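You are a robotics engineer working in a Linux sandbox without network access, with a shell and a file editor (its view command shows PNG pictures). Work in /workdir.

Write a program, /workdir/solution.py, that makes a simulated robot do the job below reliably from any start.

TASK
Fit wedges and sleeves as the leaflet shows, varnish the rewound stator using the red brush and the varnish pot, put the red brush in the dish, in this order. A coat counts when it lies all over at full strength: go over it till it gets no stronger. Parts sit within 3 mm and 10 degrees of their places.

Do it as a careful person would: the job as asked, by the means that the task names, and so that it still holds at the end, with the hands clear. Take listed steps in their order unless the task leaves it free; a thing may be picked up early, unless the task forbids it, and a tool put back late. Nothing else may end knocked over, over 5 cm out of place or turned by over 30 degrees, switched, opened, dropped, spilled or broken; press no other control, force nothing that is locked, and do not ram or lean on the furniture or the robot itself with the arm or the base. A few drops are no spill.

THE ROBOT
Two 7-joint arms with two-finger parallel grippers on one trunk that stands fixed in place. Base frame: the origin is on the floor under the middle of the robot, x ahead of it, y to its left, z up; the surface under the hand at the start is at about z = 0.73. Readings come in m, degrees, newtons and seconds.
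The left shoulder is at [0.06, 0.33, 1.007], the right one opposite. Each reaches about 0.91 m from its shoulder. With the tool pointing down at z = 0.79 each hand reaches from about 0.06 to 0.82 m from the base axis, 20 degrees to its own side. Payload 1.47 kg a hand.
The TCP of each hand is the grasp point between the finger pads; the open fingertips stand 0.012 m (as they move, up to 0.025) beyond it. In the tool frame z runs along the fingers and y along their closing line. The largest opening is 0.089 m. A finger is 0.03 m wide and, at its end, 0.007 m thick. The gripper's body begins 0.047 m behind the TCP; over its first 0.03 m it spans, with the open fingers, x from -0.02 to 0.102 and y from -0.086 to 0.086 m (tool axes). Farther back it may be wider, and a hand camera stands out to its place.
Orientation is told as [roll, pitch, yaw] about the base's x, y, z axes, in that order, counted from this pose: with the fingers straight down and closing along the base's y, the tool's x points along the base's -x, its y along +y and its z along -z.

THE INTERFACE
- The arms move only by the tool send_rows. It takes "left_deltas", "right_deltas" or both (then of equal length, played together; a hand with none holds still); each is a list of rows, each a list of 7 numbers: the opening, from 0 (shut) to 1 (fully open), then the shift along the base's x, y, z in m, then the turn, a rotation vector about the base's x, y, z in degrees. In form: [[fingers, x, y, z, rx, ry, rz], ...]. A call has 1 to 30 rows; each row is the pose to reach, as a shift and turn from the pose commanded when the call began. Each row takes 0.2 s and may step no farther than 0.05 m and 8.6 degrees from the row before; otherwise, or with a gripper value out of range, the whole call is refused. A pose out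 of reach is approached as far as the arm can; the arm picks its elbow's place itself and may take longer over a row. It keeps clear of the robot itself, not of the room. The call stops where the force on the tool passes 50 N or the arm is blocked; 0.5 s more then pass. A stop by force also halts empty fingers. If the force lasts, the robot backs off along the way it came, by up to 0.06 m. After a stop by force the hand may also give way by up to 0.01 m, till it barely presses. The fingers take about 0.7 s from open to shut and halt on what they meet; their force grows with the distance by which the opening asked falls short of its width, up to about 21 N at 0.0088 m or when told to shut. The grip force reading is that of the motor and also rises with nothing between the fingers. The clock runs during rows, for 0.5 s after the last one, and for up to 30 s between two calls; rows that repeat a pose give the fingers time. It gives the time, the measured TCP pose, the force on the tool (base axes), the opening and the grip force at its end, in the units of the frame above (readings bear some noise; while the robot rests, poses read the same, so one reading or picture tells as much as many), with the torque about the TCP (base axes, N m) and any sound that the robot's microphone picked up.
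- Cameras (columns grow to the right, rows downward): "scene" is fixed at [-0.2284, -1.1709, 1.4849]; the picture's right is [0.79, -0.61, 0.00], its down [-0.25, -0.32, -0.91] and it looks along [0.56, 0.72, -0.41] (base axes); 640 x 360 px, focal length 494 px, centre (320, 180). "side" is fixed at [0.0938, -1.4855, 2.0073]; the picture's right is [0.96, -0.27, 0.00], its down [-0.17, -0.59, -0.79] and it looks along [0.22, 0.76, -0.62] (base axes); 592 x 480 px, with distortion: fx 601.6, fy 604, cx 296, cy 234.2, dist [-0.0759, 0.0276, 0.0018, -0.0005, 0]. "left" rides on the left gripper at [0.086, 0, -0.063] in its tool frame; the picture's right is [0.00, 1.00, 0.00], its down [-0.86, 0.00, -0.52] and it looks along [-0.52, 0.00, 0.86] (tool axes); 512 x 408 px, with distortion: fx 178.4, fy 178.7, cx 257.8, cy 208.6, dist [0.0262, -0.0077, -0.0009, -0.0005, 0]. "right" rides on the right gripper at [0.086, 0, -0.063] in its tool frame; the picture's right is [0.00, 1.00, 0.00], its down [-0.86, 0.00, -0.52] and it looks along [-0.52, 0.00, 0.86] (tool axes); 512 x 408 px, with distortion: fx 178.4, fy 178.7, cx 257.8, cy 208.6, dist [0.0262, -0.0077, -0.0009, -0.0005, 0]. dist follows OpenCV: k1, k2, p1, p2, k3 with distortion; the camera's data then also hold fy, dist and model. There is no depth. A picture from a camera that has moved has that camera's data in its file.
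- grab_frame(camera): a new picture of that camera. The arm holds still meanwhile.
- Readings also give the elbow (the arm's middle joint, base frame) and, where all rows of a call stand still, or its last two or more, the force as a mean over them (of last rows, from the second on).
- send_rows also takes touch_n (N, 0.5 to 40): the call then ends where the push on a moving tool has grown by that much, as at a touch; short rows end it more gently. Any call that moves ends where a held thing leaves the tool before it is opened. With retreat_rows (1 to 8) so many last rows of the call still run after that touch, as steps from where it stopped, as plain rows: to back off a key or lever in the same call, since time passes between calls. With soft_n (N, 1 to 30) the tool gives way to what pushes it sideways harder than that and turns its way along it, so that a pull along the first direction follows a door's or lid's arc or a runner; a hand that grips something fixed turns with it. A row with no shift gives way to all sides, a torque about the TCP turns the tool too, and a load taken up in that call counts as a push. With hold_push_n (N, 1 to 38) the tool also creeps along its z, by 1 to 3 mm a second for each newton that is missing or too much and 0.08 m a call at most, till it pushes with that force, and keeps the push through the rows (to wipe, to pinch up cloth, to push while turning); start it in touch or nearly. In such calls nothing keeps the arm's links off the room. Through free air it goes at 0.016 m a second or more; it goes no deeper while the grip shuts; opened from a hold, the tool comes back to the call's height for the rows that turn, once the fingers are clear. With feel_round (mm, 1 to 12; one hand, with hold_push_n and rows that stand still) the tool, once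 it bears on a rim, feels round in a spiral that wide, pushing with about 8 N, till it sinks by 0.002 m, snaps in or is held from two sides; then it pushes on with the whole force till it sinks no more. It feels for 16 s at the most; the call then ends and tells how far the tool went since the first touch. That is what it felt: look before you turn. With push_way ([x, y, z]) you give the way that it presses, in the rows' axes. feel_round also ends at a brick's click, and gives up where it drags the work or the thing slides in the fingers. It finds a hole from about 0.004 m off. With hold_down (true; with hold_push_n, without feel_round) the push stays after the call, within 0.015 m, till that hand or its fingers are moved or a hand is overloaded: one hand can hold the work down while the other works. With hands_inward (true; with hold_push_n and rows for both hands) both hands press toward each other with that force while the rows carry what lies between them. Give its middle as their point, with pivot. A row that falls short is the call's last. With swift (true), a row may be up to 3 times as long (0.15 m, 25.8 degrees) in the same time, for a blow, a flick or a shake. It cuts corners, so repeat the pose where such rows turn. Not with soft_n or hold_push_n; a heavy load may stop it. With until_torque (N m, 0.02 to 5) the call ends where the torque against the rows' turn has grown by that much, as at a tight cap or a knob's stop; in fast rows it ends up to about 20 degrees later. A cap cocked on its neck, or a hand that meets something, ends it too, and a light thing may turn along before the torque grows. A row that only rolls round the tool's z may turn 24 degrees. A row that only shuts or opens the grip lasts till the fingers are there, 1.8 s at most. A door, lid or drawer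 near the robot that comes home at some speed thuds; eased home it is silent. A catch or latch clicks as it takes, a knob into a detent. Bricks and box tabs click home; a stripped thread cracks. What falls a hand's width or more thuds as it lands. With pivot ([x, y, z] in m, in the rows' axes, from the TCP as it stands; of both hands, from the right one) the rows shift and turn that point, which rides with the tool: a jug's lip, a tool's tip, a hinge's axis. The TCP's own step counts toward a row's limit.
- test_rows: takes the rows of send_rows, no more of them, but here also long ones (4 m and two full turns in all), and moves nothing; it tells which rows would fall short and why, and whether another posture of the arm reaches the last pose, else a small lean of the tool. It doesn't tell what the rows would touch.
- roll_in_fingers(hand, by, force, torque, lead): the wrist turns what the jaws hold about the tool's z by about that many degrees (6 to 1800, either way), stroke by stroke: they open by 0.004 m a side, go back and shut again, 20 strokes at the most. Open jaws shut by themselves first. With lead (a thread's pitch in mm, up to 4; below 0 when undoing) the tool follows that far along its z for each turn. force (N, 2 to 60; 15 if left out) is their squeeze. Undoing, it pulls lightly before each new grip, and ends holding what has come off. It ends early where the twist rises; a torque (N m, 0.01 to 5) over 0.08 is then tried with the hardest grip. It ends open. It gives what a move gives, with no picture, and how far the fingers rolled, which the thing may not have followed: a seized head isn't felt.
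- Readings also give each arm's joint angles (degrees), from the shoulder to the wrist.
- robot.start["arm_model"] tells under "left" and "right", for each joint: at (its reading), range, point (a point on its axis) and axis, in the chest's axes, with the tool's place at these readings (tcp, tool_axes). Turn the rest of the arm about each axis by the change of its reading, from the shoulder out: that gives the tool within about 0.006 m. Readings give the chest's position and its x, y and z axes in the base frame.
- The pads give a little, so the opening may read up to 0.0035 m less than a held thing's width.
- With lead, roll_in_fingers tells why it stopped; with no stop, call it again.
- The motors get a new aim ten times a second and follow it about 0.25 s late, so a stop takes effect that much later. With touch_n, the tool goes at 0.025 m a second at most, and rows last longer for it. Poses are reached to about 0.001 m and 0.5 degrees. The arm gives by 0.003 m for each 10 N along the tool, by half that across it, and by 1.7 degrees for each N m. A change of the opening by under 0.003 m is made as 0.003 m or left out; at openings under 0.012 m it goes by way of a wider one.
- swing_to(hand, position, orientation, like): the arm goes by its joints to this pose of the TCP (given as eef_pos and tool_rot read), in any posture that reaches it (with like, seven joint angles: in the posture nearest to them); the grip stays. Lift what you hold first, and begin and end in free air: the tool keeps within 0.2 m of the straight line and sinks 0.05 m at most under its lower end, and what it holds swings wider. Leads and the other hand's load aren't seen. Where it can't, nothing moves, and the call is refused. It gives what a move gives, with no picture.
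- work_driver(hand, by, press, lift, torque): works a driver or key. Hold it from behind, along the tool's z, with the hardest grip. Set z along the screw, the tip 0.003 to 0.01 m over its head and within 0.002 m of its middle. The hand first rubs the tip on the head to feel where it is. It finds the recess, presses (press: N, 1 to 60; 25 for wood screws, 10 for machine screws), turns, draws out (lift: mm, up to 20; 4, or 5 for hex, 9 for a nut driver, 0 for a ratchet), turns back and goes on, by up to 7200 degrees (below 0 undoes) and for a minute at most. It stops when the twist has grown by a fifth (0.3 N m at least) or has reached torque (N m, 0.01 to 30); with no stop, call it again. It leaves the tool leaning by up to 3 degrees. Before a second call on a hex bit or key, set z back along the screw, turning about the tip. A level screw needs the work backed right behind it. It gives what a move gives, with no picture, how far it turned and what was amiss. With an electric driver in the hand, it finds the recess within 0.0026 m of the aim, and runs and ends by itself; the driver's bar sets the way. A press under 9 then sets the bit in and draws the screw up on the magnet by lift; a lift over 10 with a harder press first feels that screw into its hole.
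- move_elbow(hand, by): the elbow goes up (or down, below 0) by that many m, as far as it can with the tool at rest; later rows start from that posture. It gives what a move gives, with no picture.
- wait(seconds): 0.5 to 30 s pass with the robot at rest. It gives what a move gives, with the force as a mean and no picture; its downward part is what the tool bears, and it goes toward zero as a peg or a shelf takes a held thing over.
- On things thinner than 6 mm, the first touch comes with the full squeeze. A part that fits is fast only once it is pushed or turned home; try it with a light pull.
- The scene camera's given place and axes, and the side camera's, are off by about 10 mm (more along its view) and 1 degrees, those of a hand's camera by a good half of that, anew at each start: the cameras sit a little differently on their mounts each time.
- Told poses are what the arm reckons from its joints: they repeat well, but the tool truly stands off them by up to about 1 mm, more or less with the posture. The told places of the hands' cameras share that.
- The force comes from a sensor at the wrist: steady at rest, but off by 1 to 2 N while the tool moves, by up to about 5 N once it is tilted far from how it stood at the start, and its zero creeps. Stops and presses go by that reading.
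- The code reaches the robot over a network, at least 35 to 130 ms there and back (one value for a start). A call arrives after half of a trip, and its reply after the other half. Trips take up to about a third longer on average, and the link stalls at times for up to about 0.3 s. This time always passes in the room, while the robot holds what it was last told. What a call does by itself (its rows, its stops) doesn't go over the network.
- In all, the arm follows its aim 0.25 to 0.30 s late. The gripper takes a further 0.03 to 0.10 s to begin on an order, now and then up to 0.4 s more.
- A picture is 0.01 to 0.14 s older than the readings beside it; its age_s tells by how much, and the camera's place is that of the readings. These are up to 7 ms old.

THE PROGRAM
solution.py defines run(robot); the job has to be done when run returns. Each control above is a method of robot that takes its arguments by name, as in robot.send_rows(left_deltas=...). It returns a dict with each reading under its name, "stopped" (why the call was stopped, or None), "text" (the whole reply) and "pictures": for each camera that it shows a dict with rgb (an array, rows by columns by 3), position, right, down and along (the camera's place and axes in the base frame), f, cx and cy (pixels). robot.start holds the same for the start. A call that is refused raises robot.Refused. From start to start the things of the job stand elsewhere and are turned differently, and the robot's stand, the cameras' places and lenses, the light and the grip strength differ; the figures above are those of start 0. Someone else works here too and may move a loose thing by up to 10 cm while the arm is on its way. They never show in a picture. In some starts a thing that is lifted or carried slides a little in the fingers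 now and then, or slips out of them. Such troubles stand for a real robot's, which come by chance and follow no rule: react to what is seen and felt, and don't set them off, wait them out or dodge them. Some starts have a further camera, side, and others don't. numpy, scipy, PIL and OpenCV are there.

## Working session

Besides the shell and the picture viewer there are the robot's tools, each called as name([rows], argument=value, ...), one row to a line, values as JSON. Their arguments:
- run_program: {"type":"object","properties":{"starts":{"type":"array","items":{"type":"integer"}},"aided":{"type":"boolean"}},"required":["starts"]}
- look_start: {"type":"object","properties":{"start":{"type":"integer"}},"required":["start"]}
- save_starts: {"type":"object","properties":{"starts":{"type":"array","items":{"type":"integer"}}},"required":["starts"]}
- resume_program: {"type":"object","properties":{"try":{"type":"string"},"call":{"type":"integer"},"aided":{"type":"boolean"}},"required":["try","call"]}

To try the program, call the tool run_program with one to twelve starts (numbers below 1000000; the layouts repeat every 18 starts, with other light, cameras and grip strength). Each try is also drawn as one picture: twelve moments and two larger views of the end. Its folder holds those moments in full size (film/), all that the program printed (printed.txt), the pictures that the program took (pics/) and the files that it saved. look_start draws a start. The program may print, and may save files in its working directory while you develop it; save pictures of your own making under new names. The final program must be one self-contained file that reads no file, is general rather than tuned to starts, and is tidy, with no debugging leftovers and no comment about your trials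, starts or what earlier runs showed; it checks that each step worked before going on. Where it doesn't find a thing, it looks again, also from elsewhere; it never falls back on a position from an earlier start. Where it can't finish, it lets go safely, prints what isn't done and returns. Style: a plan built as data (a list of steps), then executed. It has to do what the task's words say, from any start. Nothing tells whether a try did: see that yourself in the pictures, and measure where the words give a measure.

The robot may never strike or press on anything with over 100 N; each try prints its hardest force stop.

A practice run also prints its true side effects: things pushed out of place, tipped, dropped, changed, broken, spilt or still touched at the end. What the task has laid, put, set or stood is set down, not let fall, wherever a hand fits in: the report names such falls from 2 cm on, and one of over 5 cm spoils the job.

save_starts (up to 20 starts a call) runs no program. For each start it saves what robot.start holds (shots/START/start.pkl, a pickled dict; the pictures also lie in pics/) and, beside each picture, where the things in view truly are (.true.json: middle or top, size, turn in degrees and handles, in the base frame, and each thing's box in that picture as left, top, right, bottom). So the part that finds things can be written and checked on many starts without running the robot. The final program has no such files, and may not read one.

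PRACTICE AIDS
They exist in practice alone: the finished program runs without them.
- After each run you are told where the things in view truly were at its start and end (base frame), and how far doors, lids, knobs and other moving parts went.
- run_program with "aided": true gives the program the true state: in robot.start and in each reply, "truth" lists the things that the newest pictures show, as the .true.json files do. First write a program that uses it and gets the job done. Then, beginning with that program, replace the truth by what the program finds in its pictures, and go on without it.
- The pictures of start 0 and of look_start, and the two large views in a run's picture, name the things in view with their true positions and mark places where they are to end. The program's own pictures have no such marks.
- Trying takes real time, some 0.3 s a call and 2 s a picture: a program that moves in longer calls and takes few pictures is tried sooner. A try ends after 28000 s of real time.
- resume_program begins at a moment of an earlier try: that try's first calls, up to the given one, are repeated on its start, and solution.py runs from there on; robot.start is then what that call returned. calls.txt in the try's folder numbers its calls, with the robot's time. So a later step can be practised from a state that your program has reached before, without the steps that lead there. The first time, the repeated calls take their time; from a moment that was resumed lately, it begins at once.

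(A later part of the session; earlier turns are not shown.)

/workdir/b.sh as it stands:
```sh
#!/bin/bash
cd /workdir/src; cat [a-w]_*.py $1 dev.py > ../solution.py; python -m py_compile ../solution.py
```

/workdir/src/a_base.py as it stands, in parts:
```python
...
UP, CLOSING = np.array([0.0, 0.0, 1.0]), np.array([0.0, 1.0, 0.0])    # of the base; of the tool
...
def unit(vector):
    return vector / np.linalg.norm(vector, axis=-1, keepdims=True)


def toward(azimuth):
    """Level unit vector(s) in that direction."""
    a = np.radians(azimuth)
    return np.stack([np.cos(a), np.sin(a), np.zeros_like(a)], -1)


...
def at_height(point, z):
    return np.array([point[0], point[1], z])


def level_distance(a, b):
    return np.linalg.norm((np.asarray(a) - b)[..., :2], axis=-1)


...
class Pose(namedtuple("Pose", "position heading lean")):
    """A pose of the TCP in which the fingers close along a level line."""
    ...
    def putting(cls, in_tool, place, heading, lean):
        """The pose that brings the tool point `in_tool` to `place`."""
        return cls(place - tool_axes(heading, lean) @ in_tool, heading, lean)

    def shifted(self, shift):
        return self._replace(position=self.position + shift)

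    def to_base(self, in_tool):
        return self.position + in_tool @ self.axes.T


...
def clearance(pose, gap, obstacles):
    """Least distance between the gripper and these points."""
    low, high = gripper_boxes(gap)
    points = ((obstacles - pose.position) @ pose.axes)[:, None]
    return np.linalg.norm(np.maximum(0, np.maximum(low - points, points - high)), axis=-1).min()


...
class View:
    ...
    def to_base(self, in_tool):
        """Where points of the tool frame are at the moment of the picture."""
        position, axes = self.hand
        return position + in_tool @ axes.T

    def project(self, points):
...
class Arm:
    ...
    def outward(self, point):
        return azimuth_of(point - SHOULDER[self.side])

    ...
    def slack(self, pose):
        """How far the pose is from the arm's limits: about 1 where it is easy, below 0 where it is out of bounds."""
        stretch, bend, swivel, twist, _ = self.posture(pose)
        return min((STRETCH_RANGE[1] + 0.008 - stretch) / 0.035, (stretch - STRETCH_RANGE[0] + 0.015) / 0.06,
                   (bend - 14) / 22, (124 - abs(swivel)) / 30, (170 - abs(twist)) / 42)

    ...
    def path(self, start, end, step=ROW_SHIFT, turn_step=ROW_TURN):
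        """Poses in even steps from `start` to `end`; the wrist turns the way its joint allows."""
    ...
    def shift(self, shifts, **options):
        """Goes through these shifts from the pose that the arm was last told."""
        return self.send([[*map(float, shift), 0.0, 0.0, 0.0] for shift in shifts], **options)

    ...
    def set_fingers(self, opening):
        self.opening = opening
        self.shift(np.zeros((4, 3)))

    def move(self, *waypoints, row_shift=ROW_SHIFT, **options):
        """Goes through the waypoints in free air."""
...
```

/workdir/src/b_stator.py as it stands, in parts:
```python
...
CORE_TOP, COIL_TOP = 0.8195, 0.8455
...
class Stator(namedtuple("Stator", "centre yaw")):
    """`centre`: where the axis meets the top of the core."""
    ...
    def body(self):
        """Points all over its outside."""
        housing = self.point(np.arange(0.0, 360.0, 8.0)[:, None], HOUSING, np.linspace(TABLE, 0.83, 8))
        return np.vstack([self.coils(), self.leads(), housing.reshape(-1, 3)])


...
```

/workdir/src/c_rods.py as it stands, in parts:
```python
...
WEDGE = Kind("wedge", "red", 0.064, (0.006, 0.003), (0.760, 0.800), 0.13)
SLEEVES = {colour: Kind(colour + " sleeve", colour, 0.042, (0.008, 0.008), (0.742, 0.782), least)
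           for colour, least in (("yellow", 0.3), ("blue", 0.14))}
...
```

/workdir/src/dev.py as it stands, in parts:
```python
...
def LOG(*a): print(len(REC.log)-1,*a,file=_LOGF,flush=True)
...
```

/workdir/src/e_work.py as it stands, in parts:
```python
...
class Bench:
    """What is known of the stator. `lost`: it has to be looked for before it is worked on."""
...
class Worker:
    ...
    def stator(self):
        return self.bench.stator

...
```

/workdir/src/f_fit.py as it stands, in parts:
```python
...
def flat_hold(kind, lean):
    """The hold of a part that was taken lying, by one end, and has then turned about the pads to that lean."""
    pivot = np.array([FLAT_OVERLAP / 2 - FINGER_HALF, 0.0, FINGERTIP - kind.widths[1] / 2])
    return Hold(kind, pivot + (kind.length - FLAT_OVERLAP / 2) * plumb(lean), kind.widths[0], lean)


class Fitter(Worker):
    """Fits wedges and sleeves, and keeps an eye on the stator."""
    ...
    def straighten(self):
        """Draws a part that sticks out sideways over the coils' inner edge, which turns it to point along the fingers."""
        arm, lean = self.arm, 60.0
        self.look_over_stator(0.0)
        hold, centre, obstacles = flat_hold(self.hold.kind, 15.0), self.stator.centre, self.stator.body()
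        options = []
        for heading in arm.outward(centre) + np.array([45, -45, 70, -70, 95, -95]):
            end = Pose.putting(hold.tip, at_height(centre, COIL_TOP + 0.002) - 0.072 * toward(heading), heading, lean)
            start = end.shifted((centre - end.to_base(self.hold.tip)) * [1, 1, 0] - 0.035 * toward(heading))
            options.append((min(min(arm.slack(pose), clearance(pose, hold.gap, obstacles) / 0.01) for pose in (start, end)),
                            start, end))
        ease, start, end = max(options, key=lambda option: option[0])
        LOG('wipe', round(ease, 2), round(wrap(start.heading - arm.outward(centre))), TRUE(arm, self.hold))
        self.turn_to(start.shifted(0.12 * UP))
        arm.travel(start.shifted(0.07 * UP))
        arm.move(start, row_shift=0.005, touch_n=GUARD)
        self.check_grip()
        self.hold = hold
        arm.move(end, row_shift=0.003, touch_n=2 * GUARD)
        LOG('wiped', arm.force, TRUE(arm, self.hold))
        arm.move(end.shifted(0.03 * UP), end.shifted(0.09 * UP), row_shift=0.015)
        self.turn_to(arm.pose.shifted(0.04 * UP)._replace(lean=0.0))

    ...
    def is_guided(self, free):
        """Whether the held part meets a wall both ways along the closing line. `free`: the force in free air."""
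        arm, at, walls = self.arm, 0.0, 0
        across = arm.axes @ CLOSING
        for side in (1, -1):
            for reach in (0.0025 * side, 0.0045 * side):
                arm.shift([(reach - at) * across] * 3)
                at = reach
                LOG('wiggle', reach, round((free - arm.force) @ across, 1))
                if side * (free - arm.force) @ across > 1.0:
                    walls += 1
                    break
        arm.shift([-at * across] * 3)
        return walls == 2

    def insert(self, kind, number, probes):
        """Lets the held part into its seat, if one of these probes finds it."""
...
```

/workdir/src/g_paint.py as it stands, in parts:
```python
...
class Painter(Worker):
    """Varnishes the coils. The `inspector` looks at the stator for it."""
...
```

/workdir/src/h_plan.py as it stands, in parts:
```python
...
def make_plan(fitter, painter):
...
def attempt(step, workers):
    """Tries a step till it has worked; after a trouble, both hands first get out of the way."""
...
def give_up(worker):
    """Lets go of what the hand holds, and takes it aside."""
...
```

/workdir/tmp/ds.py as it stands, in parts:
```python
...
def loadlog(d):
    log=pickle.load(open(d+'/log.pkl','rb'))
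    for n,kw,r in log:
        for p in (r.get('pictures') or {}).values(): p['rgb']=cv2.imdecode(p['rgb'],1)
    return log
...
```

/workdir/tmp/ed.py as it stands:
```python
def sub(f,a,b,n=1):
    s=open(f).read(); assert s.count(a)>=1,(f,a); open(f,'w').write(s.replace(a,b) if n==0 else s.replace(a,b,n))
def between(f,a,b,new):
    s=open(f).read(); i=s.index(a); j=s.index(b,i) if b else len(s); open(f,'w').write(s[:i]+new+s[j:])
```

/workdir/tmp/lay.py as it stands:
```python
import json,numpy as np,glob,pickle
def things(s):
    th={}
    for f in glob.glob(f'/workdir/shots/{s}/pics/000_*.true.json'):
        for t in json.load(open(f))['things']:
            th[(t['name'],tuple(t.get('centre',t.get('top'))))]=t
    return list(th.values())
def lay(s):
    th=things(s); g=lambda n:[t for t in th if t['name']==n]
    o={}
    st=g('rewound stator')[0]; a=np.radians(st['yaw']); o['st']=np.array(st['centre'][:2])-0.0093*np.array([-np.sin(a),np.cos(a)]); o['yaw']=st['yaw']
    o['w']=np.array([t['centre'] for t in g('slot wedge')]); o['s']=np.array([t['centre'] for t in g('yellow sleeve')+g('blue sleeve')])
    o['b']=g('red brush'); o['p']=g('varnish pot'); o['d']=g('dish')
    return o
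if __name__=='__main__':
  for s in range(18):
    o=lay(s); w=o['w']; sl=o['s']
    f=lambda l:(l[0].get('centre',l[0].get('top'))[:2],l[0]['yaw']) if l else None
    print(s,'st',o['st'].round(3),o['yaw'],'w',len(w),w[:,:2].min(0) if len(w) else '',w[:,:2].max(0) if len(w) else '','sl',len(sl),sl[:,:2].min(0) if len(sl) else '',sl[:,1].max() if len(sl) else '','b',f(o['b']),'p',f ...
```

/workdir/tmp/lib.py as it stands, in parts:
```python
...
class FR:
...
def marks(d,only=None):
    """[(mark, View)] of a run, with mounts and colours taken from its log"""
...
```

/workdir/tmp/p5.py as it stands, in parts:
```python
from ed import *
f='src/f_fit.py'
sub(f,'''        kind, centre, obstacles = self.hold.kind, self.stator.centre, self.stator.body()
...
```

```bash
cd /workdir; for s in 0 5 8 11; do echo == $s; grep -v -E 'refit|wiggle|stator left' runs/030_start$s/log.txt | sed -e 's/np.float64//g' | awk '/TROUBLE/{t=1} t' | grep -v -E 'fallen \[' | cut -c1-170 | head -36; done
```

```text
== 0
120 TROUBLE fit yellow sleeve 1 the yellow sleeve has left the fingers
130 --- yellow sleeve 42.0 score 0.7
139 gap 0.0077
150 tip yellow sleeve 0.008 20 [0.7 0.  0.3] true centre off [ 0.2 -0.4 -0. ] tilt 19
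158 err [ 0.4 -0.2  0.2] 30 true centre off [-0.5 -0.4 -0.6] tilt 0
169 fitted 0.53
217 rods yellow sleeve []
217 rods blue sleeve [2.33, 2.15]
221 fallen 0.9 Place(centre=array([0.43241697, 0.18087453, 0.7385    ]), yaw=(27.232109515971608))
224 fallen 0.9 Place(centre=array([0.43302024, 0.18043042, 0.7385    ]), yaw=(26.965252944043993))
230 floor [-8.07518176e-05 -4.85620684e-04  2.00000000e-04] [0.2 0.  0.6]
231 floor [-0.00018075 -0.00048562  0.0002    ] [ 0.1 -0.2  0.6]
232 gap 0.0071
239 wipe 0.79 -95 true centre off [-1.6  0.1 -5.4] tilt 104
249 wiped [-0.5 -0.1 -0.1] true centre off [ -8.4   0.1 -15.6] tilt 44
263 tip yellow sleeve 0.008 15.0 [-12.1  -0.   -3.2] true centre off [ -9.1  -0.5 -16. ] tilt 104
270 err [-0.  -0.1  0.5] 30 true centre off [  2.9  -0.  -12.8] tilt 89
272 touch 30.3 [ 0.2 -0.2  0.6]
288 tip yellow sleeve 0.008 15.0 [-1.7 -0.  -0.5] true centre off [  3.    0.2 -13. ] tilt 103
297 err [ 0.3 -0.1 -0.4] 30 true centre off [  3.6  -0.3 -12.4] tilt 87
299 touch 30.6 [0.2 0.  0.5]
308 err [ 0.2 -0.3  0.3] 30 true centre off [  4.2   0.1 -12.5] tilt 87
310 touch 30.5 [ 0.2 -0.1  1. ]
320 err [-0.4  0.4  0.3] 30 true centre off [  3.7  -0.6 -12.7] tilt 88
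322 touch 30.8 [0.2 0.1 0.8]
334 err [-0.1  0.3  0.9] 30 true centre off [  3.6  -0.2 -12.1] tilt 88
336 touch 30.4 [0.4 0.1 0.7]
345 err [0.  0.4 0.7] 30 true centre off [  3.5  -0.2 -12.4] tilt 88
347 touch 30.8 [0.1 0.  0.8]
363 tip yellow sleeve 0.008 15.0 [-2.5 -0.  -0.7] true centre off [  4.1  -0.4 -12.5] tilt 103
373 err [-0.3 -0.1 -0.1] 30 true centre off [  5.1   0.1 -11.8] tilt 87
375 touch 30.7 [0.2 0.  0.8]
384 err [0.3 0.1 0.4] 30 true centre off [  5.7   0.1 -12.1] tilt 88
386 touch 30.5 [ 0.  -0.1  0.8]
397 err [-0.5  0.2 -0.3] 30 true centre off [  5.2  -0.3 -12. ] tilt 88
399 touch 30.9 [-0.3 -0.7  0.3]
== 5
120 TROUBLE fit yellow sleeve 1 the yellow sleeve has left the fingers
131 --- yellow sleeve 42.0 score 0.77
138 gap 0.0075
148 tip yellow sleeve 0.008 10 [-2.  -0.  -0.4] true centre off [-1.1  0.2 -0.4] tilt 11
154 err [ 0.1 -0.1  0.3] 30 true centre off [-0.8 -0.4 -0.3] tilt 1
166 fitted 0.54
214 rods yellow sleeve [1.26]
214 rods blue sleeve [2.36, 2.16]
214 --- yellow sleeve 106.0 score 0.68
221 gap 0.0081
230 tip yellow sleeve 0.008 0 [4.9 0.  0. ] true centre off [-1.3 -0.4 10.1] tilt 1
238 err [-0.2 -0.3  0.8] 0 true centre off [-6.2 -0.  10.4] tilt 1
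249 fitted -0.07
252 fitted -0.05
252 TROUBLE fit yellow sleeve 2 the yellow sleeve is not in its seat
309 rods yellow sleeve []
309 rods blue sleeve [2.57, 2.27]
313 fallen 0.91 Place(centre=array([ 0.47537962, -0.04075357,  0.7385    ]), yaw=(145.8692074273077))
316 fallen 0.92 Place(centre=array([ 0.47498773, -0.04097914,  0.7385    ]), yaw=(146.01124212780505))
316 TROUBLE fit yellow sleeve 2 the fallen yellow sleeve is out of reach
373 rods yellow sleeve []
373 rods blue sleeve [2.52, 2.22]
377 fallen 0.91 Place(centre=array([ 0.47539152, -0.04104286,  0.7385    ]), yaw=(145.84205270041141))
380 fallen 0.91 Place(centre=array([ 0.47580044, -0.04052562,  0.7385    ]), yaw=(145.95359126685202))
380 TROUBLE fit yellow sleeve 2 the fallen yellow sleeve is out of reach
437 rods yellow sleeve []
437 rods blue sleeve [2.34, 2.14]
441 fallen 0.91 Place(centre=array([ 0.47512464, -0.04055573,  0.7385    ]), yaw=(146.08368221810744))
444 fallen 0.92 Place(centre=array([ 0.47504406, -0.04057213,  0.7385    ]), yaw=(146.2333464499501))
444 TROUBLE fit yellow sleeve 2 the fallen yellow sleeve is out of reach
501 rods yellow sleeve []
501 rods blue sleeve [2.46, 2.08]
505 fallen 0.91 Place(centre=array([ 0.47535834, -0.04032413,  0.7385    ]), yaw=(145.83424284316453))
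508 fallen 0.91 Place(centre=array([ 0.47452783, -0.040147  ,  0.7385    ]), yaw=(146.01779116610217))
508 TROUBLE fit yellow sleeve 2 the fallen yellow sleeve is out of reach
== 8
116 TROUBLE fit yellow sleeve 1 the yellow sleeve has left the fingers
126 --- yellow sleeve 42.0 score 0.78
133 gap 0.0075
143 tip yellow sleeve 0.008 10 [0.3 0.  0. ] true centre off [ 0.6 -0.1  0. ] tilt 9
151 err [-0.4  0.2  0.1] 30 true centre off [0.5 0.1 0. ] tilt 1
162 fitted 0.61
209 rods yellow sleeve [1.59]
209 rods blue sleeve [2.08, 1.87]
209 --- yellow sleeve 106.0 score -0.35
215 TROUBLE fit yellow sleeve 2 stopped in row 7 (left hand): the force on the tool changed by as much as was asked; the commanded pose now lies on the row's line, as far
226 --- yellow sleeve 106.0 score -0.35
233 TROUBLE fit yellow sleeve 2 stopped in row 7 (left hand): the force on the tool changed by as much as was asked; the commanded pose now lies on the row's line, as far
244 --- yellow sleeve 106.0 score -0.35
251 TROUBLE fit yellow sleeve 2 stopped in row 5 (left hand): the force on the tool changed by as much as was asked; the commanded pose now lies on the row's line, as far
262 --- yellow sleeve 106.0 score -0.35
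269 TROUBLE fit yellow sleeve 2 stopped in row 7 (left hand): the force on the tool changed by as much as was asked; the commanded pose now lies on the row's line, as far
280 --- yellow sleeve 106.0 score -0.35
287 TROUBLE fit yellow sleeve 2 stopped in row 7 (left hand): the force on the tool changed by as much as was asked; the commanded pose now lies on the row's line, as far
== 11
118 TROUBLE fit yellow sleeve 1 the yellow sleeve has left the fingers
129 --- yellow sleeve 42.0 score 0.72
139 gap 0.0077
149 tip yellow sleeve 0.008 20 [1.2 0.  0.4] true centre off [0.2 0.5 0.2] tilt 19
156 err [0.3 0.1 0.5] 30 true centre off [-0.8  0.6 -0.6] tilt 1
167 fitted 0.53
215 rods yellow sleeve [1.37]
215 rods blue sleeve [2.67, 2.54]
215 --- yellow sleeve 106.0 score -0.03
225 gap 0.0077
235 tip yellow sleeve 0.008 30 [2.2 0.  1.3] true centre off [-4.8  0.4  8.5] tilt 29
242 err [ 0.1 -0.   0.8] 0 true centre off [-6.4 -0.   7.8] tilt 1
253 fitted 0.52
```

```bash
cd /workdir; awk '$1>=236 && $1<=250' runs/030_start5/log.txt; echo; grep -E 'wiggle' runs/030_start0/log.txt | tail -8; echo; grep -h wiggle runs/029_start{5004,6230,7343}/log.txt | awk '{printf "%s:%s ", $3*1000,$4} END {print ""}'; python - <<'E'
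import sys; sys.path.insert(0,'tmp')
import os; os.chdir('tmp')
from lib import *
log=loadlog('../runs/030_start5')
for i in range(237,247):
    n,kw,r=log[i]; print(i,n,r.get('left_eef_pos'),r.get('left_force'),r.get('left_finger_gap'),r.get('stopped'),[ (t['centre'],t.get('tilt')) for t in r.get('truth',[]) if 'yellow' in t['name']][-1:])
E
```

```text
238 err [-0.2 -0.3  0.8] 0 true centre off [-6.2 -0.  10.4] tilt 1
241 wiggle 0.0025 1.3
242 wiggle -0.0025 -1.5
249 refit (18, array([ 0.31, -0.23, -0.02]), 0.06)
249 fitted -0.07

658 wiggle -0.0045 0.1
667 wiggle 0.0025 -0.1
668 wiggle 0.0045 -0.0
669 wiggle -0.0025 -0.1
670 wiggle -0.0045 -0.0
678 wiggle 0.0025 -1.3
679 wiggle 0.0045 1.2
680 wiggle -0.0025 -7.6

2.5:3.0 -2.5:-1.3 2.5:1.9 -2.5:-2.8 2.5:2.3 -2.5:-2.4 2.5:2.8 -2.5:-2.0 2.5:4.6 -2.5:-0.5 -4.5:-2.9 2.5:2.7 -2.5:-1.4 2.5:2.6 -2.5:-1.4 2.5:2.9 -2.5:-0.8 -4.5:-2.1 2.5:3.2 -2.5:-1.5 2.5:4.7 -2.5:-0.6 -4.5:-2.2 2.5:4.9 -2.5:-0.2 -4.5:-2.9 2.5:5.6 -2.5:0.0 -4.5:-2.9 2.5:4.3 -2.5:-0.5 -4.5:-2.4 2.5:1.5 -2.5:-3.8 2.5:1.0 4.5:2.8 -2.5:-2.7 2.5:2.0 -2.5:-2.4 2.5:2.3 -2.5:-2.5 2.5:2.0 -2.5:-2.0 2.5:2.5 -2.5:-2.5 2.5:2.7 -2.5:-2.4 2.5:2.4 -2.5:-2.3 2.5:4.5 -2.5:-2.2 2.5:1.3 -2.5:-3.5 2.5:2.2 -2.5:-2.9 2.5:1.9 -2.5:-3.2 2.5:-0.0 4.5:2.9 -2.5:-3.1 2.5:2.7 -2.5:-1.6 2.5:2.1 -2.5:-1.6 2.5:2.3 -2.5:-2.2 2.5:2.9 -2.5:-1.8 2.5:2.4 -2.5:-1.2 2.5:2.5 -2.5:-2.1 2.5:2.9 -2.5:-0.3 -4.5:-2.3 2.5:3.6 -2.5:0.0 -4.5:-2.1 2.5:2.6 -2.5:-1.1 2.5:2.4 -2.5:-2.1 2.5:2.9 -2.5:-0.5 -4.5:-2.5 2.5:2.4 -2.5:-0.8 -4.5:-3.1 2.5:4.8 -2.5:-1.2 
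237 wait [0.5172, -0.0858, 0.9523] [-0.3, -0.1, 0.1] 0.0081 None [([0.52, -0.088, 0.91], 1)]
238 wait [0.5172, -0.0858, 0.9523] [-0.3, 0.0, 0.3] 0.0081 None [([0.52, -0.088, 0.91], 1)]
239 send_rows [0.5173, -0.0859, 0.9369] [-0.1, -0.5, 0.3] 0.0081 None [([0.52, -0.088, 0.895], 1)]
240 send_rows [0.5176, -0.0857, 0.898] [-1.6, 1.1, 5.3] 0.0081 None [([0.521, -0.088, 0.856], 1)]
241 send_rows [0.5173, -0.0864, 0.8979] [0.0, 1.4, 4.8] 0.0081 None [([0.52, -0.089, 0.856], 1)]
242 send_rows [0.519, -0.0853, 0.898] [-1.8, -0.8, 4.5] 0.0081 None [([0.522, -0.088, 0.856], 0)]
243 send_rows [0.5188, -0.0856, 0.898] [0.2, 0.9, 4.5] 0.0081 None [([0.522, -0.088, 0.856], 1)]
244 send_rows [0.5188, -0.0856, 0.898] [-0.3, 0.2, 0.4] 0.0179 None [([0.475, -0.041, 0.737], 90)]
245 send_rows [0.5167, -0.0851, 0.9563] [-0.2, -0.1, 0.4] 0.0179 None [([0.475, -0.041, 0.737], 90)]
246 send_rows [0.5175, -0.0854, 0.969] [-0.5, -0.2, 0.1] 0.0179 None [([0.475, -0.041, 0.737], 90)]
```

```bash
cd /workdir; cat > tmp/p6.py <<'E'
from ed import *
f='src/f_fit.py'
sub(f,'''        across = arm.axes @ CLOSING
''','''        across = arm.axes @ CLOSING
        if (arm.force - free)[2] > 2.0:    # friction under the part's end would feel like walls
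            arm.shift([0.003 * UP] * 3)
''')
sub(f,'''        arm, lean = self.arm, 60.0
''','''        arm, lean = self.arm, 70.0
''')
sub(f,'''            start = end.shifted((centre - end.to_base(self.hold.tip)) * [1, 1, 0] - 0.035 * toward(heading))
''','''            inside = at_height(centre, COIL_TOP - 0.012) - 0.03 * toward(heading)
            start = Pose.putting(self.hold.tip, inside, heading, lean)
''')
E
PYTHONPATH=tmp python tmp/p6.py
cat > src/x_drop.py <<'E'

# dev test: a wedge is let fall on the way
def run(robot):
    import os
    bench = Bench()
    fitter = Fitter(Arm(robot, "left"), bench)
    painter = Painter(Arm(robot, "right"), bench, fitter)
    real = fitter.shut_on
    rng = np.random.default_rng(int(robot.start['left_eef_pos'][0] * 1e4))
    state = {'n': 0, 'k': rng.integers(1, 9)}
    def shut_on(pick):
        real(pick)
        state['n'] += 1
        if state['n'] == state['k']:
            arm = fitter.arm
            p = arm.pose
            mode = rng.integers(3)
            to = np.array([0.0, 0.0, 0.0])
            if mode == 2: to[:2] = 0.08 * unit((fitter.stator.centre - p.position)[:2])
            arm.move(p.shifted(to - (0.1 if mode == 0 else 0) * UP))
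            arm.set_fingers(0.02); arm.set_fingers(0.0)
            LOG('DROP', mode, state['k'], os.getcwd(), [(t['centre'], t.get('tilt')) for t in REC.truth if 'wedge' in t['name'] and 20 < t.get('tilt') < 160])
            arm.move(p.shifted(to))
    fitter.shut_on = shut_on
    plan = make_plan(fitter, painter)
    plan = plan[:3] + plan[4:13] + plan[-1:]
    while plan and attempt(plan[0], (painter, fitter)):
        plan.pop(0)
    if plan: give_up(fitter)
    print('left', len(plan))
E
sed -i 's/\[:110\])/[:70])/' src/h_plan.py
./b.sh x_drop.py; cd tmp; cat > k8.py <<'E'
from lib import *
for kind in (WEDGE,SLEEVES['yellow']):
  row=[]
  for s in range(18):
    o=lay(s); b=Bench(); b.stator=Stator(np.append(o['st'],CORE_TOP),o['yaw']); F=Fitter(Arm(FR,'left'),b); arm=F.arm; lean=70.
    centre, obstacles = F.stator.centre, F.stator.body()
    h0, hold = flat_hold(kind, 90.), flat_hold(kind, 15.0)
    options = []
    for heading in arm.outward(centre) + np.array([45, -45, 70, -70, 95, -95]):
        end = Pose.putting(hold.tip, at_height(centre, COIL_TOP + 0.002) - 0.072 * toward(heading), heading, lean)
        inside = at_height(centre, COIL_TOP - 0.012) - 0.03 * toward(heading)
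        start = Pose.putting(h0.tip, inside, heading, lean)
        options.append((min(min(arm.slack(pose), clearance(pose, hold.gap, obstacles) / 0.01) for pose in (start, end)),heading-arm.outward(centre)))
    row.append(np.round(max(options),1).tolist())
  print(row); print(start.position-centre,end.position-centre)
E
python k8.py
```

```text
[[0.8, -95.0], [0.8, -70.0], [0.9, -70.0], [0.9, -70.0], [0.6, -95.0], [1.0, -70.0], [0.8, -70.0], [0.8, 95.0], [0.8, -70.0], [1.1, 70.0], [1.0, -70.0], [0.8, -45.0], [0.7, -70.0], [0.8, 70.0], [1.0, -70.0], [0.8, 70.0], [1.1, 70.0], [1.1, 70.0]]
[0.01791648 0.02582789 0.07730833] [0.07759487 0.11185853 0.07153805]
[[0.7, -95.0], [0.8, -70.0], [0.9, -70.0], [0.8, -70.0], [0.6, -95.0], [1.0, -70.0], [0.8, -70.0], [0.7, 95.0], [0.7, -70.0], [1.1, 70.0], [0.9, -70.0], [0.8, -45.0], [0.7, -95.0], [0.7, 70.0], [1.0, -70.0], [0.8, -70.0], [1.0, 70.0], [1.1, 70.0]]
[0.02086623 0.03008016 0.05578004] [0.06598413 0.09512081 0.05806432]
```

run_program(starts=[1,2,6,9,13,16], aided=true)

```text
start 1: the program ran to its end; ended at 986 s after 729 calls; force stops 0; side effects: none; picture: runs/031_start1/film.png
truly, at the start (base frame, m): slot wedge middle [0.592, 0.231, 0.768], turned 0.0 degrees; slot wedge middle [0.592, 0.195, 0.768], turned 0.0 degrees; slot wedge middle [0.592, 0.159, 0.768], turned 0.0 degrees; slot wedge middle [0.638, 0.231, 0.768], turned 0.0 degrees; slot wedge middle [0.638, 0.195, 0.768], turned 0.0 degrees; slot wedge middle [0.638, 0.159, 0.768], turned 0.0 degrees; slot wedge middle [0.678, 0.231, 0.768], turned 0.0 degrees; slot wedge middle [0.678, 0.195, 0.768], turned 0.0 degrees; slot wedge middle [0.672, 0.159, 0.768], turned 0.0 degrees; yellow sleeve middle [0.5, 0.249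, 0.761], turned -90.0 degrees; blue sleeve middle [0.5, 0.177, 0.761], turned -90.0 degrees; yellow sleeve middle [0.5, 0.213, 0.761], turned -90.0 degrees; blue sleeve middle [0.5, 0.141, 0.761], turned -90.0 degrees; red brush middle [0.62, -0.243, 0.737], turned -168.0 degrees; rewound stator middle [0.54, -0.022, 0.812], turned 148.0 degrees; varnish pot middle [0.83, -0.222, 0.761], turned 171.0 degrees
truly, at the end (base frame, m): slot wedge middle [0.577, -0.055, 0.795], turned -50.0 degrees; slot wedge middle [0.511, -0.052, 0.795], turned 49.0 degrees; slot wedge middle [0.494, -0.021, 0.795], turned 13.0 degrees; slot wedge middle [0.544, -0.066, 0.795], turned -87.0 degrees; slot wedge middle [0.501, 0.013, 0.795], turned -32.0 degrees; slot wedge middle [0.69, 0.195, 0.776], turned 0.0 degrees; yellow sleeve middle [0.5, 0.249, 0.761], turned -90.0 degrees; blue sleeve middle [0.5, 0.177, 0.761], turned -90.0 degrees; yellow sleeve middle [0.5, 0.213, 0.761], turned -90.0 degrees; blue sleeve middle [0.5, 0.141, 0.761], turned -90.0 degrees; red brush middle [0.62, -0.243, 0.737], turned -168.0 degrees; rewound stator middle [0.54, -0.022, 0.812], turned 148.0 degrees; varnish pot middle [0.83, -0.222, 0.761], turned 171.0 degrees; dish top [0.642, -0.426, 0.734], turned -64.0 degrees
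fit wedge 1: the wedge has left the fingers
fit wedge 9: the wedge is not in the fingers
fit wedge 9: the wedge is not in the fingers
fit wedge 9: the wedge is not in the fingers
fit wedge 9: the wedge is not in the fingers
fit wedge 9: the wedge is not in the fingers
left 2

start 2: the program ran to its end; ended at 844 s after 642 calls; force stops 0; side effects: none; picture: runs/031_start2/film.png
truly, at the start (base frame, m): slot wedge middle [0.642, 0.381, 0.768], turned 0.0 degrees; slot wedge middle [0.642, 0.345, 0.768], turned 0.0 degrees; slot wedge middle [0.642, 0.309, 0.768], turned 0.0 degrees; slot wedge middle [0.688, 0.381, 0.768], turned 0.0 degrees; slot wedge middle [0.688, 0.345, 0.768], turned 0.0 degrees; slot wedge middle [0.688, 0.309, 0.768], turned 0.0 degrees; slot wedge middle [0.728, 0.381, 0.768], turned 0.0 degrees; slot wedge middle [0.728, 0.345, 0.768], turned 0.0 degrees; slot wedge middle [0.722, 0.309, 0.768], turned 0.0 degrees; yellow sleeve middle [0.55, 0.399, 0.761], turned -90.0 degrees; blue sleeve middle [0.55, 0.327, 0.761], turned -90.0 degrees; yellow sleeve middle [0.55, 0.363, 0.761], turned -90.0 degrees; blue sleeve middle [0.55, 0.291, 0.761], turned -90.0 degrees; red brush middle [0.495, -0.122, 0.737], turned 100.0 degrees; rewound stator middle [0.648, 0.148, 0.812], turned 100.0 degrees; varnish pot middle [0.83, -0.099, 0.761], turned 83.0 degrees
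truly, at the end (base frame, m): slot wedge middle [0.705, 0.168, 0.795], turned 20.0 degrees; slot wedge middle [0.617, 0.117, 0.795], turned 39.0 degrees; slot wedge middle [0.606, 0.15, 0.795], turned 1.0 degrees; slot wedge middle [0.617, 0.183, 0.795], turned -39.0 degrees; slot wedge middle [0.683, 0.106, 0.795], turned -60.0 degrees; slot wedge middle [0.705, 0.133, 0.795], turned -17.0 degrees; slot wedge middle [0.648, 0.201, 0.795], turned -80.0 degrees; slot wedge middle [0.72, 0.345, 0.767], turned 0.0 degrees; slot wedge middle [0.648, 0.099, 0.795], turned 81.0 degrees; yellow sleeve middle [0.55, 0.399, 0.761], turned -90.0 degrees; blue sleeve middle [0.55, 0.327, 0.761], turned -90.0 degrees; yellow sleeve middle [0.55, 0.363, 0.761], turned -90.0 degrees; blue sleeve middle [0.55, 0.291, 0.761], turned -90.0 degrees; red brush middle [0.495, -0.122, 0.737], turned 100.0 degrees; rewound stator middle [0.648, 0.148, 0.812], turned 100.0 degrees; varnish pot middle [0.83, -0.099, 0.761], turned 83.0 degrees
fit wedge 1: the wedge has left the fingers
fit wedge 9: no wedge is to be seen
fit wedge 9: no wedge is to be seen
fit wedge 9: no wedge is to be seen
fit wedge 9: no wedge is to be seen
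fit wedge 9: no wedge is to be seen
left 2

start 6: the program ran to its end; ended at 997 s after 752 calls; force stops 0; side effects: none; picture: runs/031_start6/film.png
truly, at the start (base frame, m): slot wedge middle [0.592, 0.159, 0.768], turned 0.0 degrees; slot wedge middle [0.638, 0.231, 0.768], turned 0.0 degrees; slot wedge middle [0.638, 0.195, 0.768], turned 0.0 degrees; slot wedge middle [0.638, 0.159, 0.768], turned 0.0 degrees; slot wedge middle [0.678, 0.231, 0.768], turned 0.0 degrees; slot wedge middle [0.678, 0.195, 0.768], turned 0.0 degrees; yellow sleeve middle [0.5, 0.249, 0.761], turned -90.0 degrees; blue sleeve middle [0.5, 0.177, 0.761], turned -90.0 degrees; yellow sleeve middle [0.5, 0.213, 0.761], turned -90.0 degrees; blue sleeve middle [0.5, 0.141, 0.761], turned -90.0 degrees; red brush middle [0.467, -0.247, 0.737], turned 116.0 degrees; rewound stator middle [0.547, 0.007, 0.812], turned 88.0 degrees; varnish pot middle [0.609, -0.286, 0.761], turned -139.0 degrees; dish top [0.742, -0.282, 0.734], turned 2.0 degrees
truly, at the end (base frame, m): slot wedge middle [0.573, -0.043, 0.795], turned 108.0 degrees; slot wedge middle [0.525, 0.046, 0.795], turned -52.0 degrees; slot wedge middle [0.506, 0.017, 0.795], turned -12.0 degrees; slot wedge middle [0.511, -0.018, 0.795], turned 26.0 degrees; slot wedge middle [0.559, 0.058, 0.795], turned -92.0 degrees; slot wedge middle [0.723, 0.22, 0.731], turned -26.0 degrees; yellow sleeve middle [0.5, 0.249, 0.761], turned -90.0 degrees; blue sleeve middle [0.5, 0.177, 0.761], turned -90.0 degrees; yellow sleeve middle [0.5, 0.213, 0.761], turned -90.0 degrees; blue sleeve middle [0.5, 0.141, 0.761], turned -90.0 degrees; red brush middle [0.467, -0.247, 0.737], turned 116.0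 degrees; rewound stator middle [0.547, 0.007, 0.812], turned 88.0 degrees; varnish pot middle [0.609, -0.286, 0.761], turned -139.0 degrees; dish top [0.742, -0.282, 0.734], turned 2.0 degrees
fit wedge 1: the wedge has left the fingers
fit wedge 9: the wedge is not where it was
fit wedge 9: the wedge is not where it was
fit wedge 9: the wedge is not where it was
fit wedge 9: the wedge is not where it was
fit wedge 9: the wedge is not where it was
left 2

start 9: the program ran to its end; ended at 831 s after 635 calls; force stops 0; side effects: none; picture: runs/031_start9/film.png
truly, at the start (base frame, m): slot wedge middle [0.592, 0.231, 0.768], turned 0.0 degrees; slot wedge middle [0.592, 0.195, 0.768], turned 0.0 degrees; slot wedge middle [0.592, 0.159, 0.768], turned 0.0 degrees; slot wedge middle [0.638, 0.231, 0.768], turned 0.0 degrees; slot wedge middle [0.638, 0.195, 0.768], turned 0.0 degrees; slot wedge middle [0.638, 0.159, 0.768], turned 0.0 degrees; slot wedge middle [0.678, 0.231, 0.768], turned 0.0 degrees; slot wedge middle [0.678, 0.195, 0.768], turned 0.0 degrees; yellow sleeve middle [0.5, 0.249, 0.761], turned -90.0 degrees; blue sleeve middle [0.5, 0.177, 0.761], turned -90.0 degrees; yellow sleeve middle [0.5, 0.213, 0.761], turned -90.0 degrees; blue sleeve middle [0.5, 0.141, 0.761], turned -90.0 degrees; red brush middle [0.441, -0.225, 0.738], turned 58.0 degrees; rewound stator middle [0.637, -0.05, 0.812], turned -16.0 degrees; varnish pot middle [0.598, -0.255, 0.761], turned -162.0 degrees; dish top [0.65, -0.425, 0.734], turned -90.0 degrees
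truly, at the end (base frame, m): slot wedge middle [0.628, -0.11, 0.795], turned 84.0 degrees; slot wedge middle [0.583, -0.062, 0.795], turned 7.0 degrees; slot wedge middle [0.592, -0.028, 0.795], turned -36.0 degrees; slot wedge middle [0.622, -0.009, 0.795], turned -76.0 degrees; slot wedge middle [0.597, -0.094, 0.795], turned 46.0 degrees; slot wedge middle [0.683, -0.073, 0.795], turned -15.0 degrees; slot wedge middle [0.67, 0.158, 0.767], turned 0.0 degrees; yellow sleeve middle [0.5, 0.249, 0.761], turned -90.0 degrees; blue sleeve middle [0.5, 0.177, 0.761], turned -90.0 degrees; yellow sleeve middle [0.5, 0.213, 0.761], turned -90.0 degrees; blue sleeve middle [0.5, 0.141, 0.761], turned -90.0 degrees; red brush middle [0.441, -0.225, 0.738], turned 58.0 degrees; rewound stator middle [0.637, -0.05, 0.812], turned -16.0 degrees; varnish pot middle [0.598, -0.255, 0.761], turned -162.0 degrees; dish top [0.65, -0.425, 0.734], turned -90.0 degrees
fit wedge 7: the wedge has left the fingers
fit wedge 9: no wedge is to be seen
fit wedge 9: no wedge is to be seen
fit wedge 9: no wedge is to be seen
fit wedge 9: no wedge is to be seen
fit wedge 9: no wedge is to be seen
left 2

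start 13: the program ran to its end; ended at 980 s after 783 calls; force stops 0; side effects: none; picture: runs/031_start13/film.png
truly, at the start (base frame, m): slot wedge middle [0.492, 0.281, 0.768], turned 0.0 degrees; slot wedge middle [0.492, 0.245, 0.768], turned 0.0 degrees; slot wedge middle [0.492, 0.209, 0.768], turned 0.0 degrees; slot wedge middle [0.538, 0.281, 0.768], turned 0.0 degrees; slot wedge middle [0.538, 0.245, 0.768], turned 0.0 degrees; slot wedge middle [0.538, 0.209, 0.768], turned 0.0 degrees; slot wedge middle [0.578, 0.281, 0.768], turned 0.0 degrees; slot wedge middle [0.578, 0.245, 0.768], turned 0.0 degrees; slot wedge middle [0.572, 0.209, 0.768], turned 0.0 degrees; yellow sleeve middle [0.4, 0.299, 0.761], turned -90.0 degrees; blue sleeve middle [0.4, 0.227, 0.761], turned -90.0 degrees; yellow sleeve middle [0.4, 0.263, 0.761], turned -90.0 degrees; blue sleeve middle [0.4, 0.191, 0.761], turned -90.0 degrees; red brush middle [0.317, 0.061, 0.737], turned -89.0 degrees; rewound stator middle [0.526, -0.006, 0.812], turned -95.0 degrees; varnish pot middle [0.63, -0.203, 0.761], turned -72.0 degrees
truly, at the end (base frame, m): slot wedge middle [0.474, 0.024, 0.795], turned 140.0 degrees; slot wedge middle [0.502, 0.045, 0.795], turned -73.0 degrees; slot wedge middle [0.538, 0.042, 0.795], turned -116.0 degrees; slot wedge middle [0.546, -0.047, 0.795], turned -57.0 degrees; slot wedge middle [0.566, -0.017, 0.795], turned -15.0 degrees; slot wedge middle [0.563, 0.017, 0.795], turned 25.0 degrees; slot wedge middle [0.512, -0.056, 0.795], turned -95.0 degrees; slot wedge middle [0.616, 0.296, 0.731], turned 74.0 degrees; slot wedge middle [0.465, -0.01, 0.795], turned 1.0 degrees; yellow sleeve middle [0.4, 0.299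, 0.761], turned -90.0 degrees; blue sleeve middle [0.4, 0.227, 0.761], turned -90.0 degrees; yellow sleeve middle [0.4, 0.263, 0.761], turned -90.0 degrees; blue sleeve middle [0.4, 0.191, 0.761], turned -90.0 degrees; red brush middle [0.317, 0.061, 0.737], turned -89.0 degrees; rewound stator middle [0.526, -0.006, 0.812], turned -95.0 degrees; varnish pot middle [0.63, -0.203, 0.761], turned -72.0 degrees
fit wedge 1: the wedge has left the fingers
fit wedge 9: the wedge is not where it was
fit wedge 9: the wedge is not where it was
fit wedge 9: the wedge is not where it was
fit wedge 9: the wedge is not where it was
fit wedge 9: the wedge is not where it was
left 2

start 16: the program ran to its end; ended at 840 s after 663 calls; force stops 0; side effects: none; picture: runs/031_start16/film.png
truly, at the start (base frame, m): slot wedge middle [0.542, 0.181, 0.768], turned 0.0 degrees; slot wedge middle [0.542, 0.145, 0.768], turned 0.0 degrees; slot wedge middle [0.542, 0.109, 0.768], turned 0.0 degrees; slot wedge middle [0.588, 0.181, 0.768], turned 0.0 degrees; slot wedge middle [0.588, 0.145, 0.768], turned 0.0 degrees; slot wedge middle [0.588, 0.109, 0.768], turned 0.0 degrees; slot wedge middle [0.628, 0.181, 0.768], turned 0.0 degrees; slot wedge middle [0.628, 0.145, 0.768], turned 0.0 degrees; slot wedge middle [0.622, 0.109, 0.768], turned 0.0 degrees; yellow sleeve middle [0.45, 0.199, 0.761], turned -90.0 degrees; blue sleeve middle [0.45, 0.127, 0.761], turned -90.0 degrees; yellow sleeve middle [0.45, 0.163, 0.761], turned -90.0 degrees; blue sleeve middle [0.45, 0.091, 0.761], turned -90.0 degrees; red brush middle [0.478, -0.283, 0.737], turned 0.0 degrees; rewound stator middle [0.604, -0.104, 0.812], turned -115.0 degrees; varnish pot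 middle [0.713, -0.327, 0.761], turned -171.0 degrees
truly, at the end (base frame, m): slot wedge middle [0.631, -0.063, 0.795], turned -135.0 degrees; slot wedge middle [0.647, -0.096, 0.795], turned -173.0 degrees; slot wedge middle [0.573, -0.147, 0.795], turned 67.0 degrees; slot wedge middle [0.599, -0.048, 0.795], turned -96.0 degrees; slot wedge middle [0.566, -0.058, 0.795], turned -55.0 degrees; slot wedge middle [0.545, -0.086, 0.795], turned -15.0 degrees; slot wedge middle [0.549, -0.121, 0.795], turned 26.0 degrees; slot wedge middle [0.637, -0.129, 0.795], turned -31.0 degrees; slot wedge middle [0.608, -0.149, 0.795], turned -76.0 degrees; yellow sleeve middle [0.45, 0.199, 0.761], turned -90.0 degrees; blue sleeve middle [0.45, 0.127, 0.761], turned -90.0 degrees; yellow sleeve middle [0.45, 0.163, 0.761], turned -90.0 degrees; blue sleeve middle [0.45, 0.091, 0.761], turned -90.0 degrees; red brush middle [0.478, -0.283, 0.737], turned 0.0 degrees; rewound stator middle [0.604, -0.104, 0.812], turned -115.0 degrees; varnish pot middle [0.713, -0.327, 0.761], turned -171.0 degrees
fit wedge 6: the wedge has left the fingers
fit wedge 9: no wedge is to be seen
fit wedge 9: no wedge is to be seen
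fit wedge 9: no wedge is to be seen
left 0
```

```bash
cd /workdir; for s in 1 2 6 9 13 16; do echo == $s; grep DROP runs/031_start$s/log.txt | cut -c1-200;  grep -v -E 'refit|wiggle|stator left' runs/031_start$s/log.txt | sed -e 's/np.float64//g' | awk '/rods wedge/{t++} t>1' | cut -c1-260 | head -$([ $s = 16 ] && echo 22 || echo 7); done
```

```text
== 1
108 DROP 0 1 /workdir/runs/031_start1 [([0.69, 0.195, 0.776], 34)]
== 2
108 DROP 1 1 /workdir/runs/031_start2 []
== 6
111 DROP 1 1 /workdir/runs/031_start6 [([0.723, 0.22, 0.731], 90)]
478 rods wedge [1.6, 1.4]
478 --- wedge 16 score -0.07
484 TROUBLE fit wedge 9 the wedge is not where it was
543 rods wedge [1.37, 1.35, 1.33, 1.3]
543 --- wedge 16 score 0.08
548 TROUBLE fit wedge 9 the wedge is not where it was
607 rods wedge [1.4, 1.35, 1.26]
== 9
326 DROP 0 7 /workdir/runs/031_start9 []
== 13
108 DROP 1 1 /workdir/runs/031_start13 [([0.616, 0.296, 0.731], 90)]
506 rods wedge [2.62]
506 --- wedge 16 score 0.68
512 TROUBLE fit wedge 9 the wedge is not where it was
571 rods wedge [2.4]
571 --- wedge 16 score 0.68
577 TROUBLE fit wedge 9 the wedge is not where it was
636 rods wedge [2.33]
== 16
306 DROP 1 6 /workdir/runs/031_start16 []
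617 rods wedge [3.05]
617 --- wedge 16 score 0.68
626 gap 0.0029
636 tip wedge 0.003 10 [-0.7 -0.  -0.1] true centre off [-1.8 -0.6  0.1] tilt 9
642 err [0.2 0.3 0.1] -22 true centre off [-1.8 -0.3  0.4] tilt 1
654 fitted 0.91
```

```bash
cd /workdir; for s in 1 2 9 16; do echo == $s; grep -E 'rods wedge|fallen|floor|TROUBLE| gap ' runs/031_start$s/log.txt | sed -e 's/np.float64//g' | tail -7| cut -c1-260; done; cd tmp; cat > k10.py <<'E'
from lib import *
ims=[]
for s,c in ((1,(.69,.195)),(2,(.72,.345)),(6,(.723,.22)),(9,(.67,.158)),(13,(.616,.296))):
    d=f'../runs/031_start{s}'
    M,st,log=marks(d)
    V=[v for m,v in M if v.p['call']>len(log)-75]
    v=min(V,key=lambda v:level_distance(v.position,np.array([*c,0])) + (v.position[2]<1)*9)
    p=v.project(np.array([*c,.75])).astype(int)
    im=cv2.getRectSubPix(v.p['rgb'],(130,130),(float(p[0]),float(p[1])))
    ims.append(cv2.resize(im,None,fx=2.4,fy=2.4,interpolation=cv2.INTER_CUBIC))
cv2.imwrite('v2.png',np.hstack(ims)[...,::-1])
E
python k10.py
```

```text
== 1
703 fallen [([0.276, 0.286], 0.11), ([0.523, 0.13], 0.18), ([0.505, 0.152], 0.32), ([0.497, 0.15], 0.28), ([0.715, 0.198], 0.84), ([0.567, 0.205], 0.07), ([0.644, 0.258], 0.04), ([0.701, 0.199], 0.61), ([0.875, -0.106], 0.32)]
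707 fallen 0.62 Place(centre=array([0.69994358, 0.19557502, 0.7335    ]), yaw=(-1.006126365461082))
710 fallen 0.66 Place(centre=array([0.70185477, 0.1960205 , 0.7335    ]), yaw=(-1.8847456886966119))
716 floor [0.00055984 0.00026751 0.0004    ] [-0.6  0.3  0.9]
717 floor [0.00065984 0.00026751 0.0005    ] [-0.8  0.3  0.6]
718 gap 0.0
719 TROUBLE fit wedge 9 the wedge is not in the fingers
== 2
501 TROUBLE fit wedge 9 no wedge is to be seen
545 fallen [([0.572, 0.272], 0.22), ([0.565, 0.351], 0.27), ([0.496, -0.137], 0.44), ([0.493, -0.135], 0.42), ([0.549, 0.326], 0.33), ([0.75, 0.337], 0.46), ([0.704, 0.328], 0.33), ([0.538, 0.339], 0.19), ([0.858, -0.107], 0.1)]
545 TROUBLE fit wedge 9 no wedge is to be seen
589 fallen [([0.57, 0.27], 0.2), ([0.564, 0.35], 0.24), ([0.496, -0.137], 0.44), ([0.493, -0.136], 0.42), ([0.549, 0.327], 0.34), ([0.749, 0.337], 0.47), ([0.733, 0.35], 0.34), ([0.539, 0.339], 0.25), ([0.826, -0.099], 0.09)]
589 TROUBLE fit wedge 9 no wedge is to be seen
633 fallen [([0.573, 0.271], 0.21), ([0.565, 0.351], 0.26), ([0.496, -0.137], 0.44), ([0.493, -0.135], 0.42), ([0.549, 0.327], 0.34), ([0.75, 0.337], 0.49), ([0.707, 0.33], 0.34), ([0.538, 0.339], 0.24), ([0.841, -0.111], 0.11)]
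633 TROUBLE fit wedge 9 no wedge is to be seen
== 9
494 TROUBLE fit wedge 9 no wedge is to be seen
538 fallen [([0.35, 0.308], 0.12), ([0.507, 0.16], 0.15), ([0.502, 0.148], 0.21), ([0.494, 0.148], 0.18), ([0.69, 0.132], 0.31), ([0.654, 0.219], 0.13), ([0.643, 0.219], 0.1), ([0.653, 0.151], 0.5), ([0.883, -0.118], 0.16)]
538 TROUBLE fit wedge 9 no wedge is to be seen
582 fallen [([0.315, 0.276], 0.09), ([0.507, 0.16], 0.15), ([0.501, 0.148], 0.19), ([0.495, 0.149], 0.18), ([0.69, 0.133], 0.31), ([0.619, 0.22], 0.12), ([0.643, 0.22], 0.11), ([0.674, 0.158], 0.5), ([0.883, -0.119], 0.13)]
582 TROUBLE fit wedge 9 no wedge is to be seen
626 fallen [([0.283, 0.289], 0.16), ([0.485, 0.147], 0.14), ([0.501, 0.149], 0.24), ([0.494, 0.15], 0.18), ([0.69, 0.133], 0.31), ([0.653, 0.22], 0.14), ([0.642, 0.22], 0.12), ([0.675, 0.158], 0.49), ([0.883, -0.119], 0.13)]
626 TROUBLE fit wedge 9 no wedge is to be seen
== 16
473 TROUBLE fit wedge 9 no wedge is to be seen
517 fallen [([0.288, 0.279], 0.16), ([0.449, 0.096], 0.27), ([0.449, 0.123], 0.32), ([0.577, 0.081], 0.05), ([0.645, 0.185], 0.29), ([0.416, 0.272], 0.06), ([0.692, 0.212], 0.05), ([0.6, 0.179], 0.58), ([0.887, 0.007], 0.46)]
517 TROUBLE fit wedge 9 no wedge is to be seen
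561 fallen [([0.288, 0.288], 0.17), ([0.449, 0.094], 0.26), ([0.449, 0.127], 0.3), ([0.48, 0.147], 0.05), ([0.634, 0.179], 0.29), ([0.504, 0.21], 0.05), ([0.619, 0.211], 0.05), ([0.594, 0.18], 0.59), ([0.887, 0.007], 0.45)]
561 TROUBLE fit wedge 9 no wedge is to be seen
617 rods wedge [3.05]
626 gap 0.0029
```

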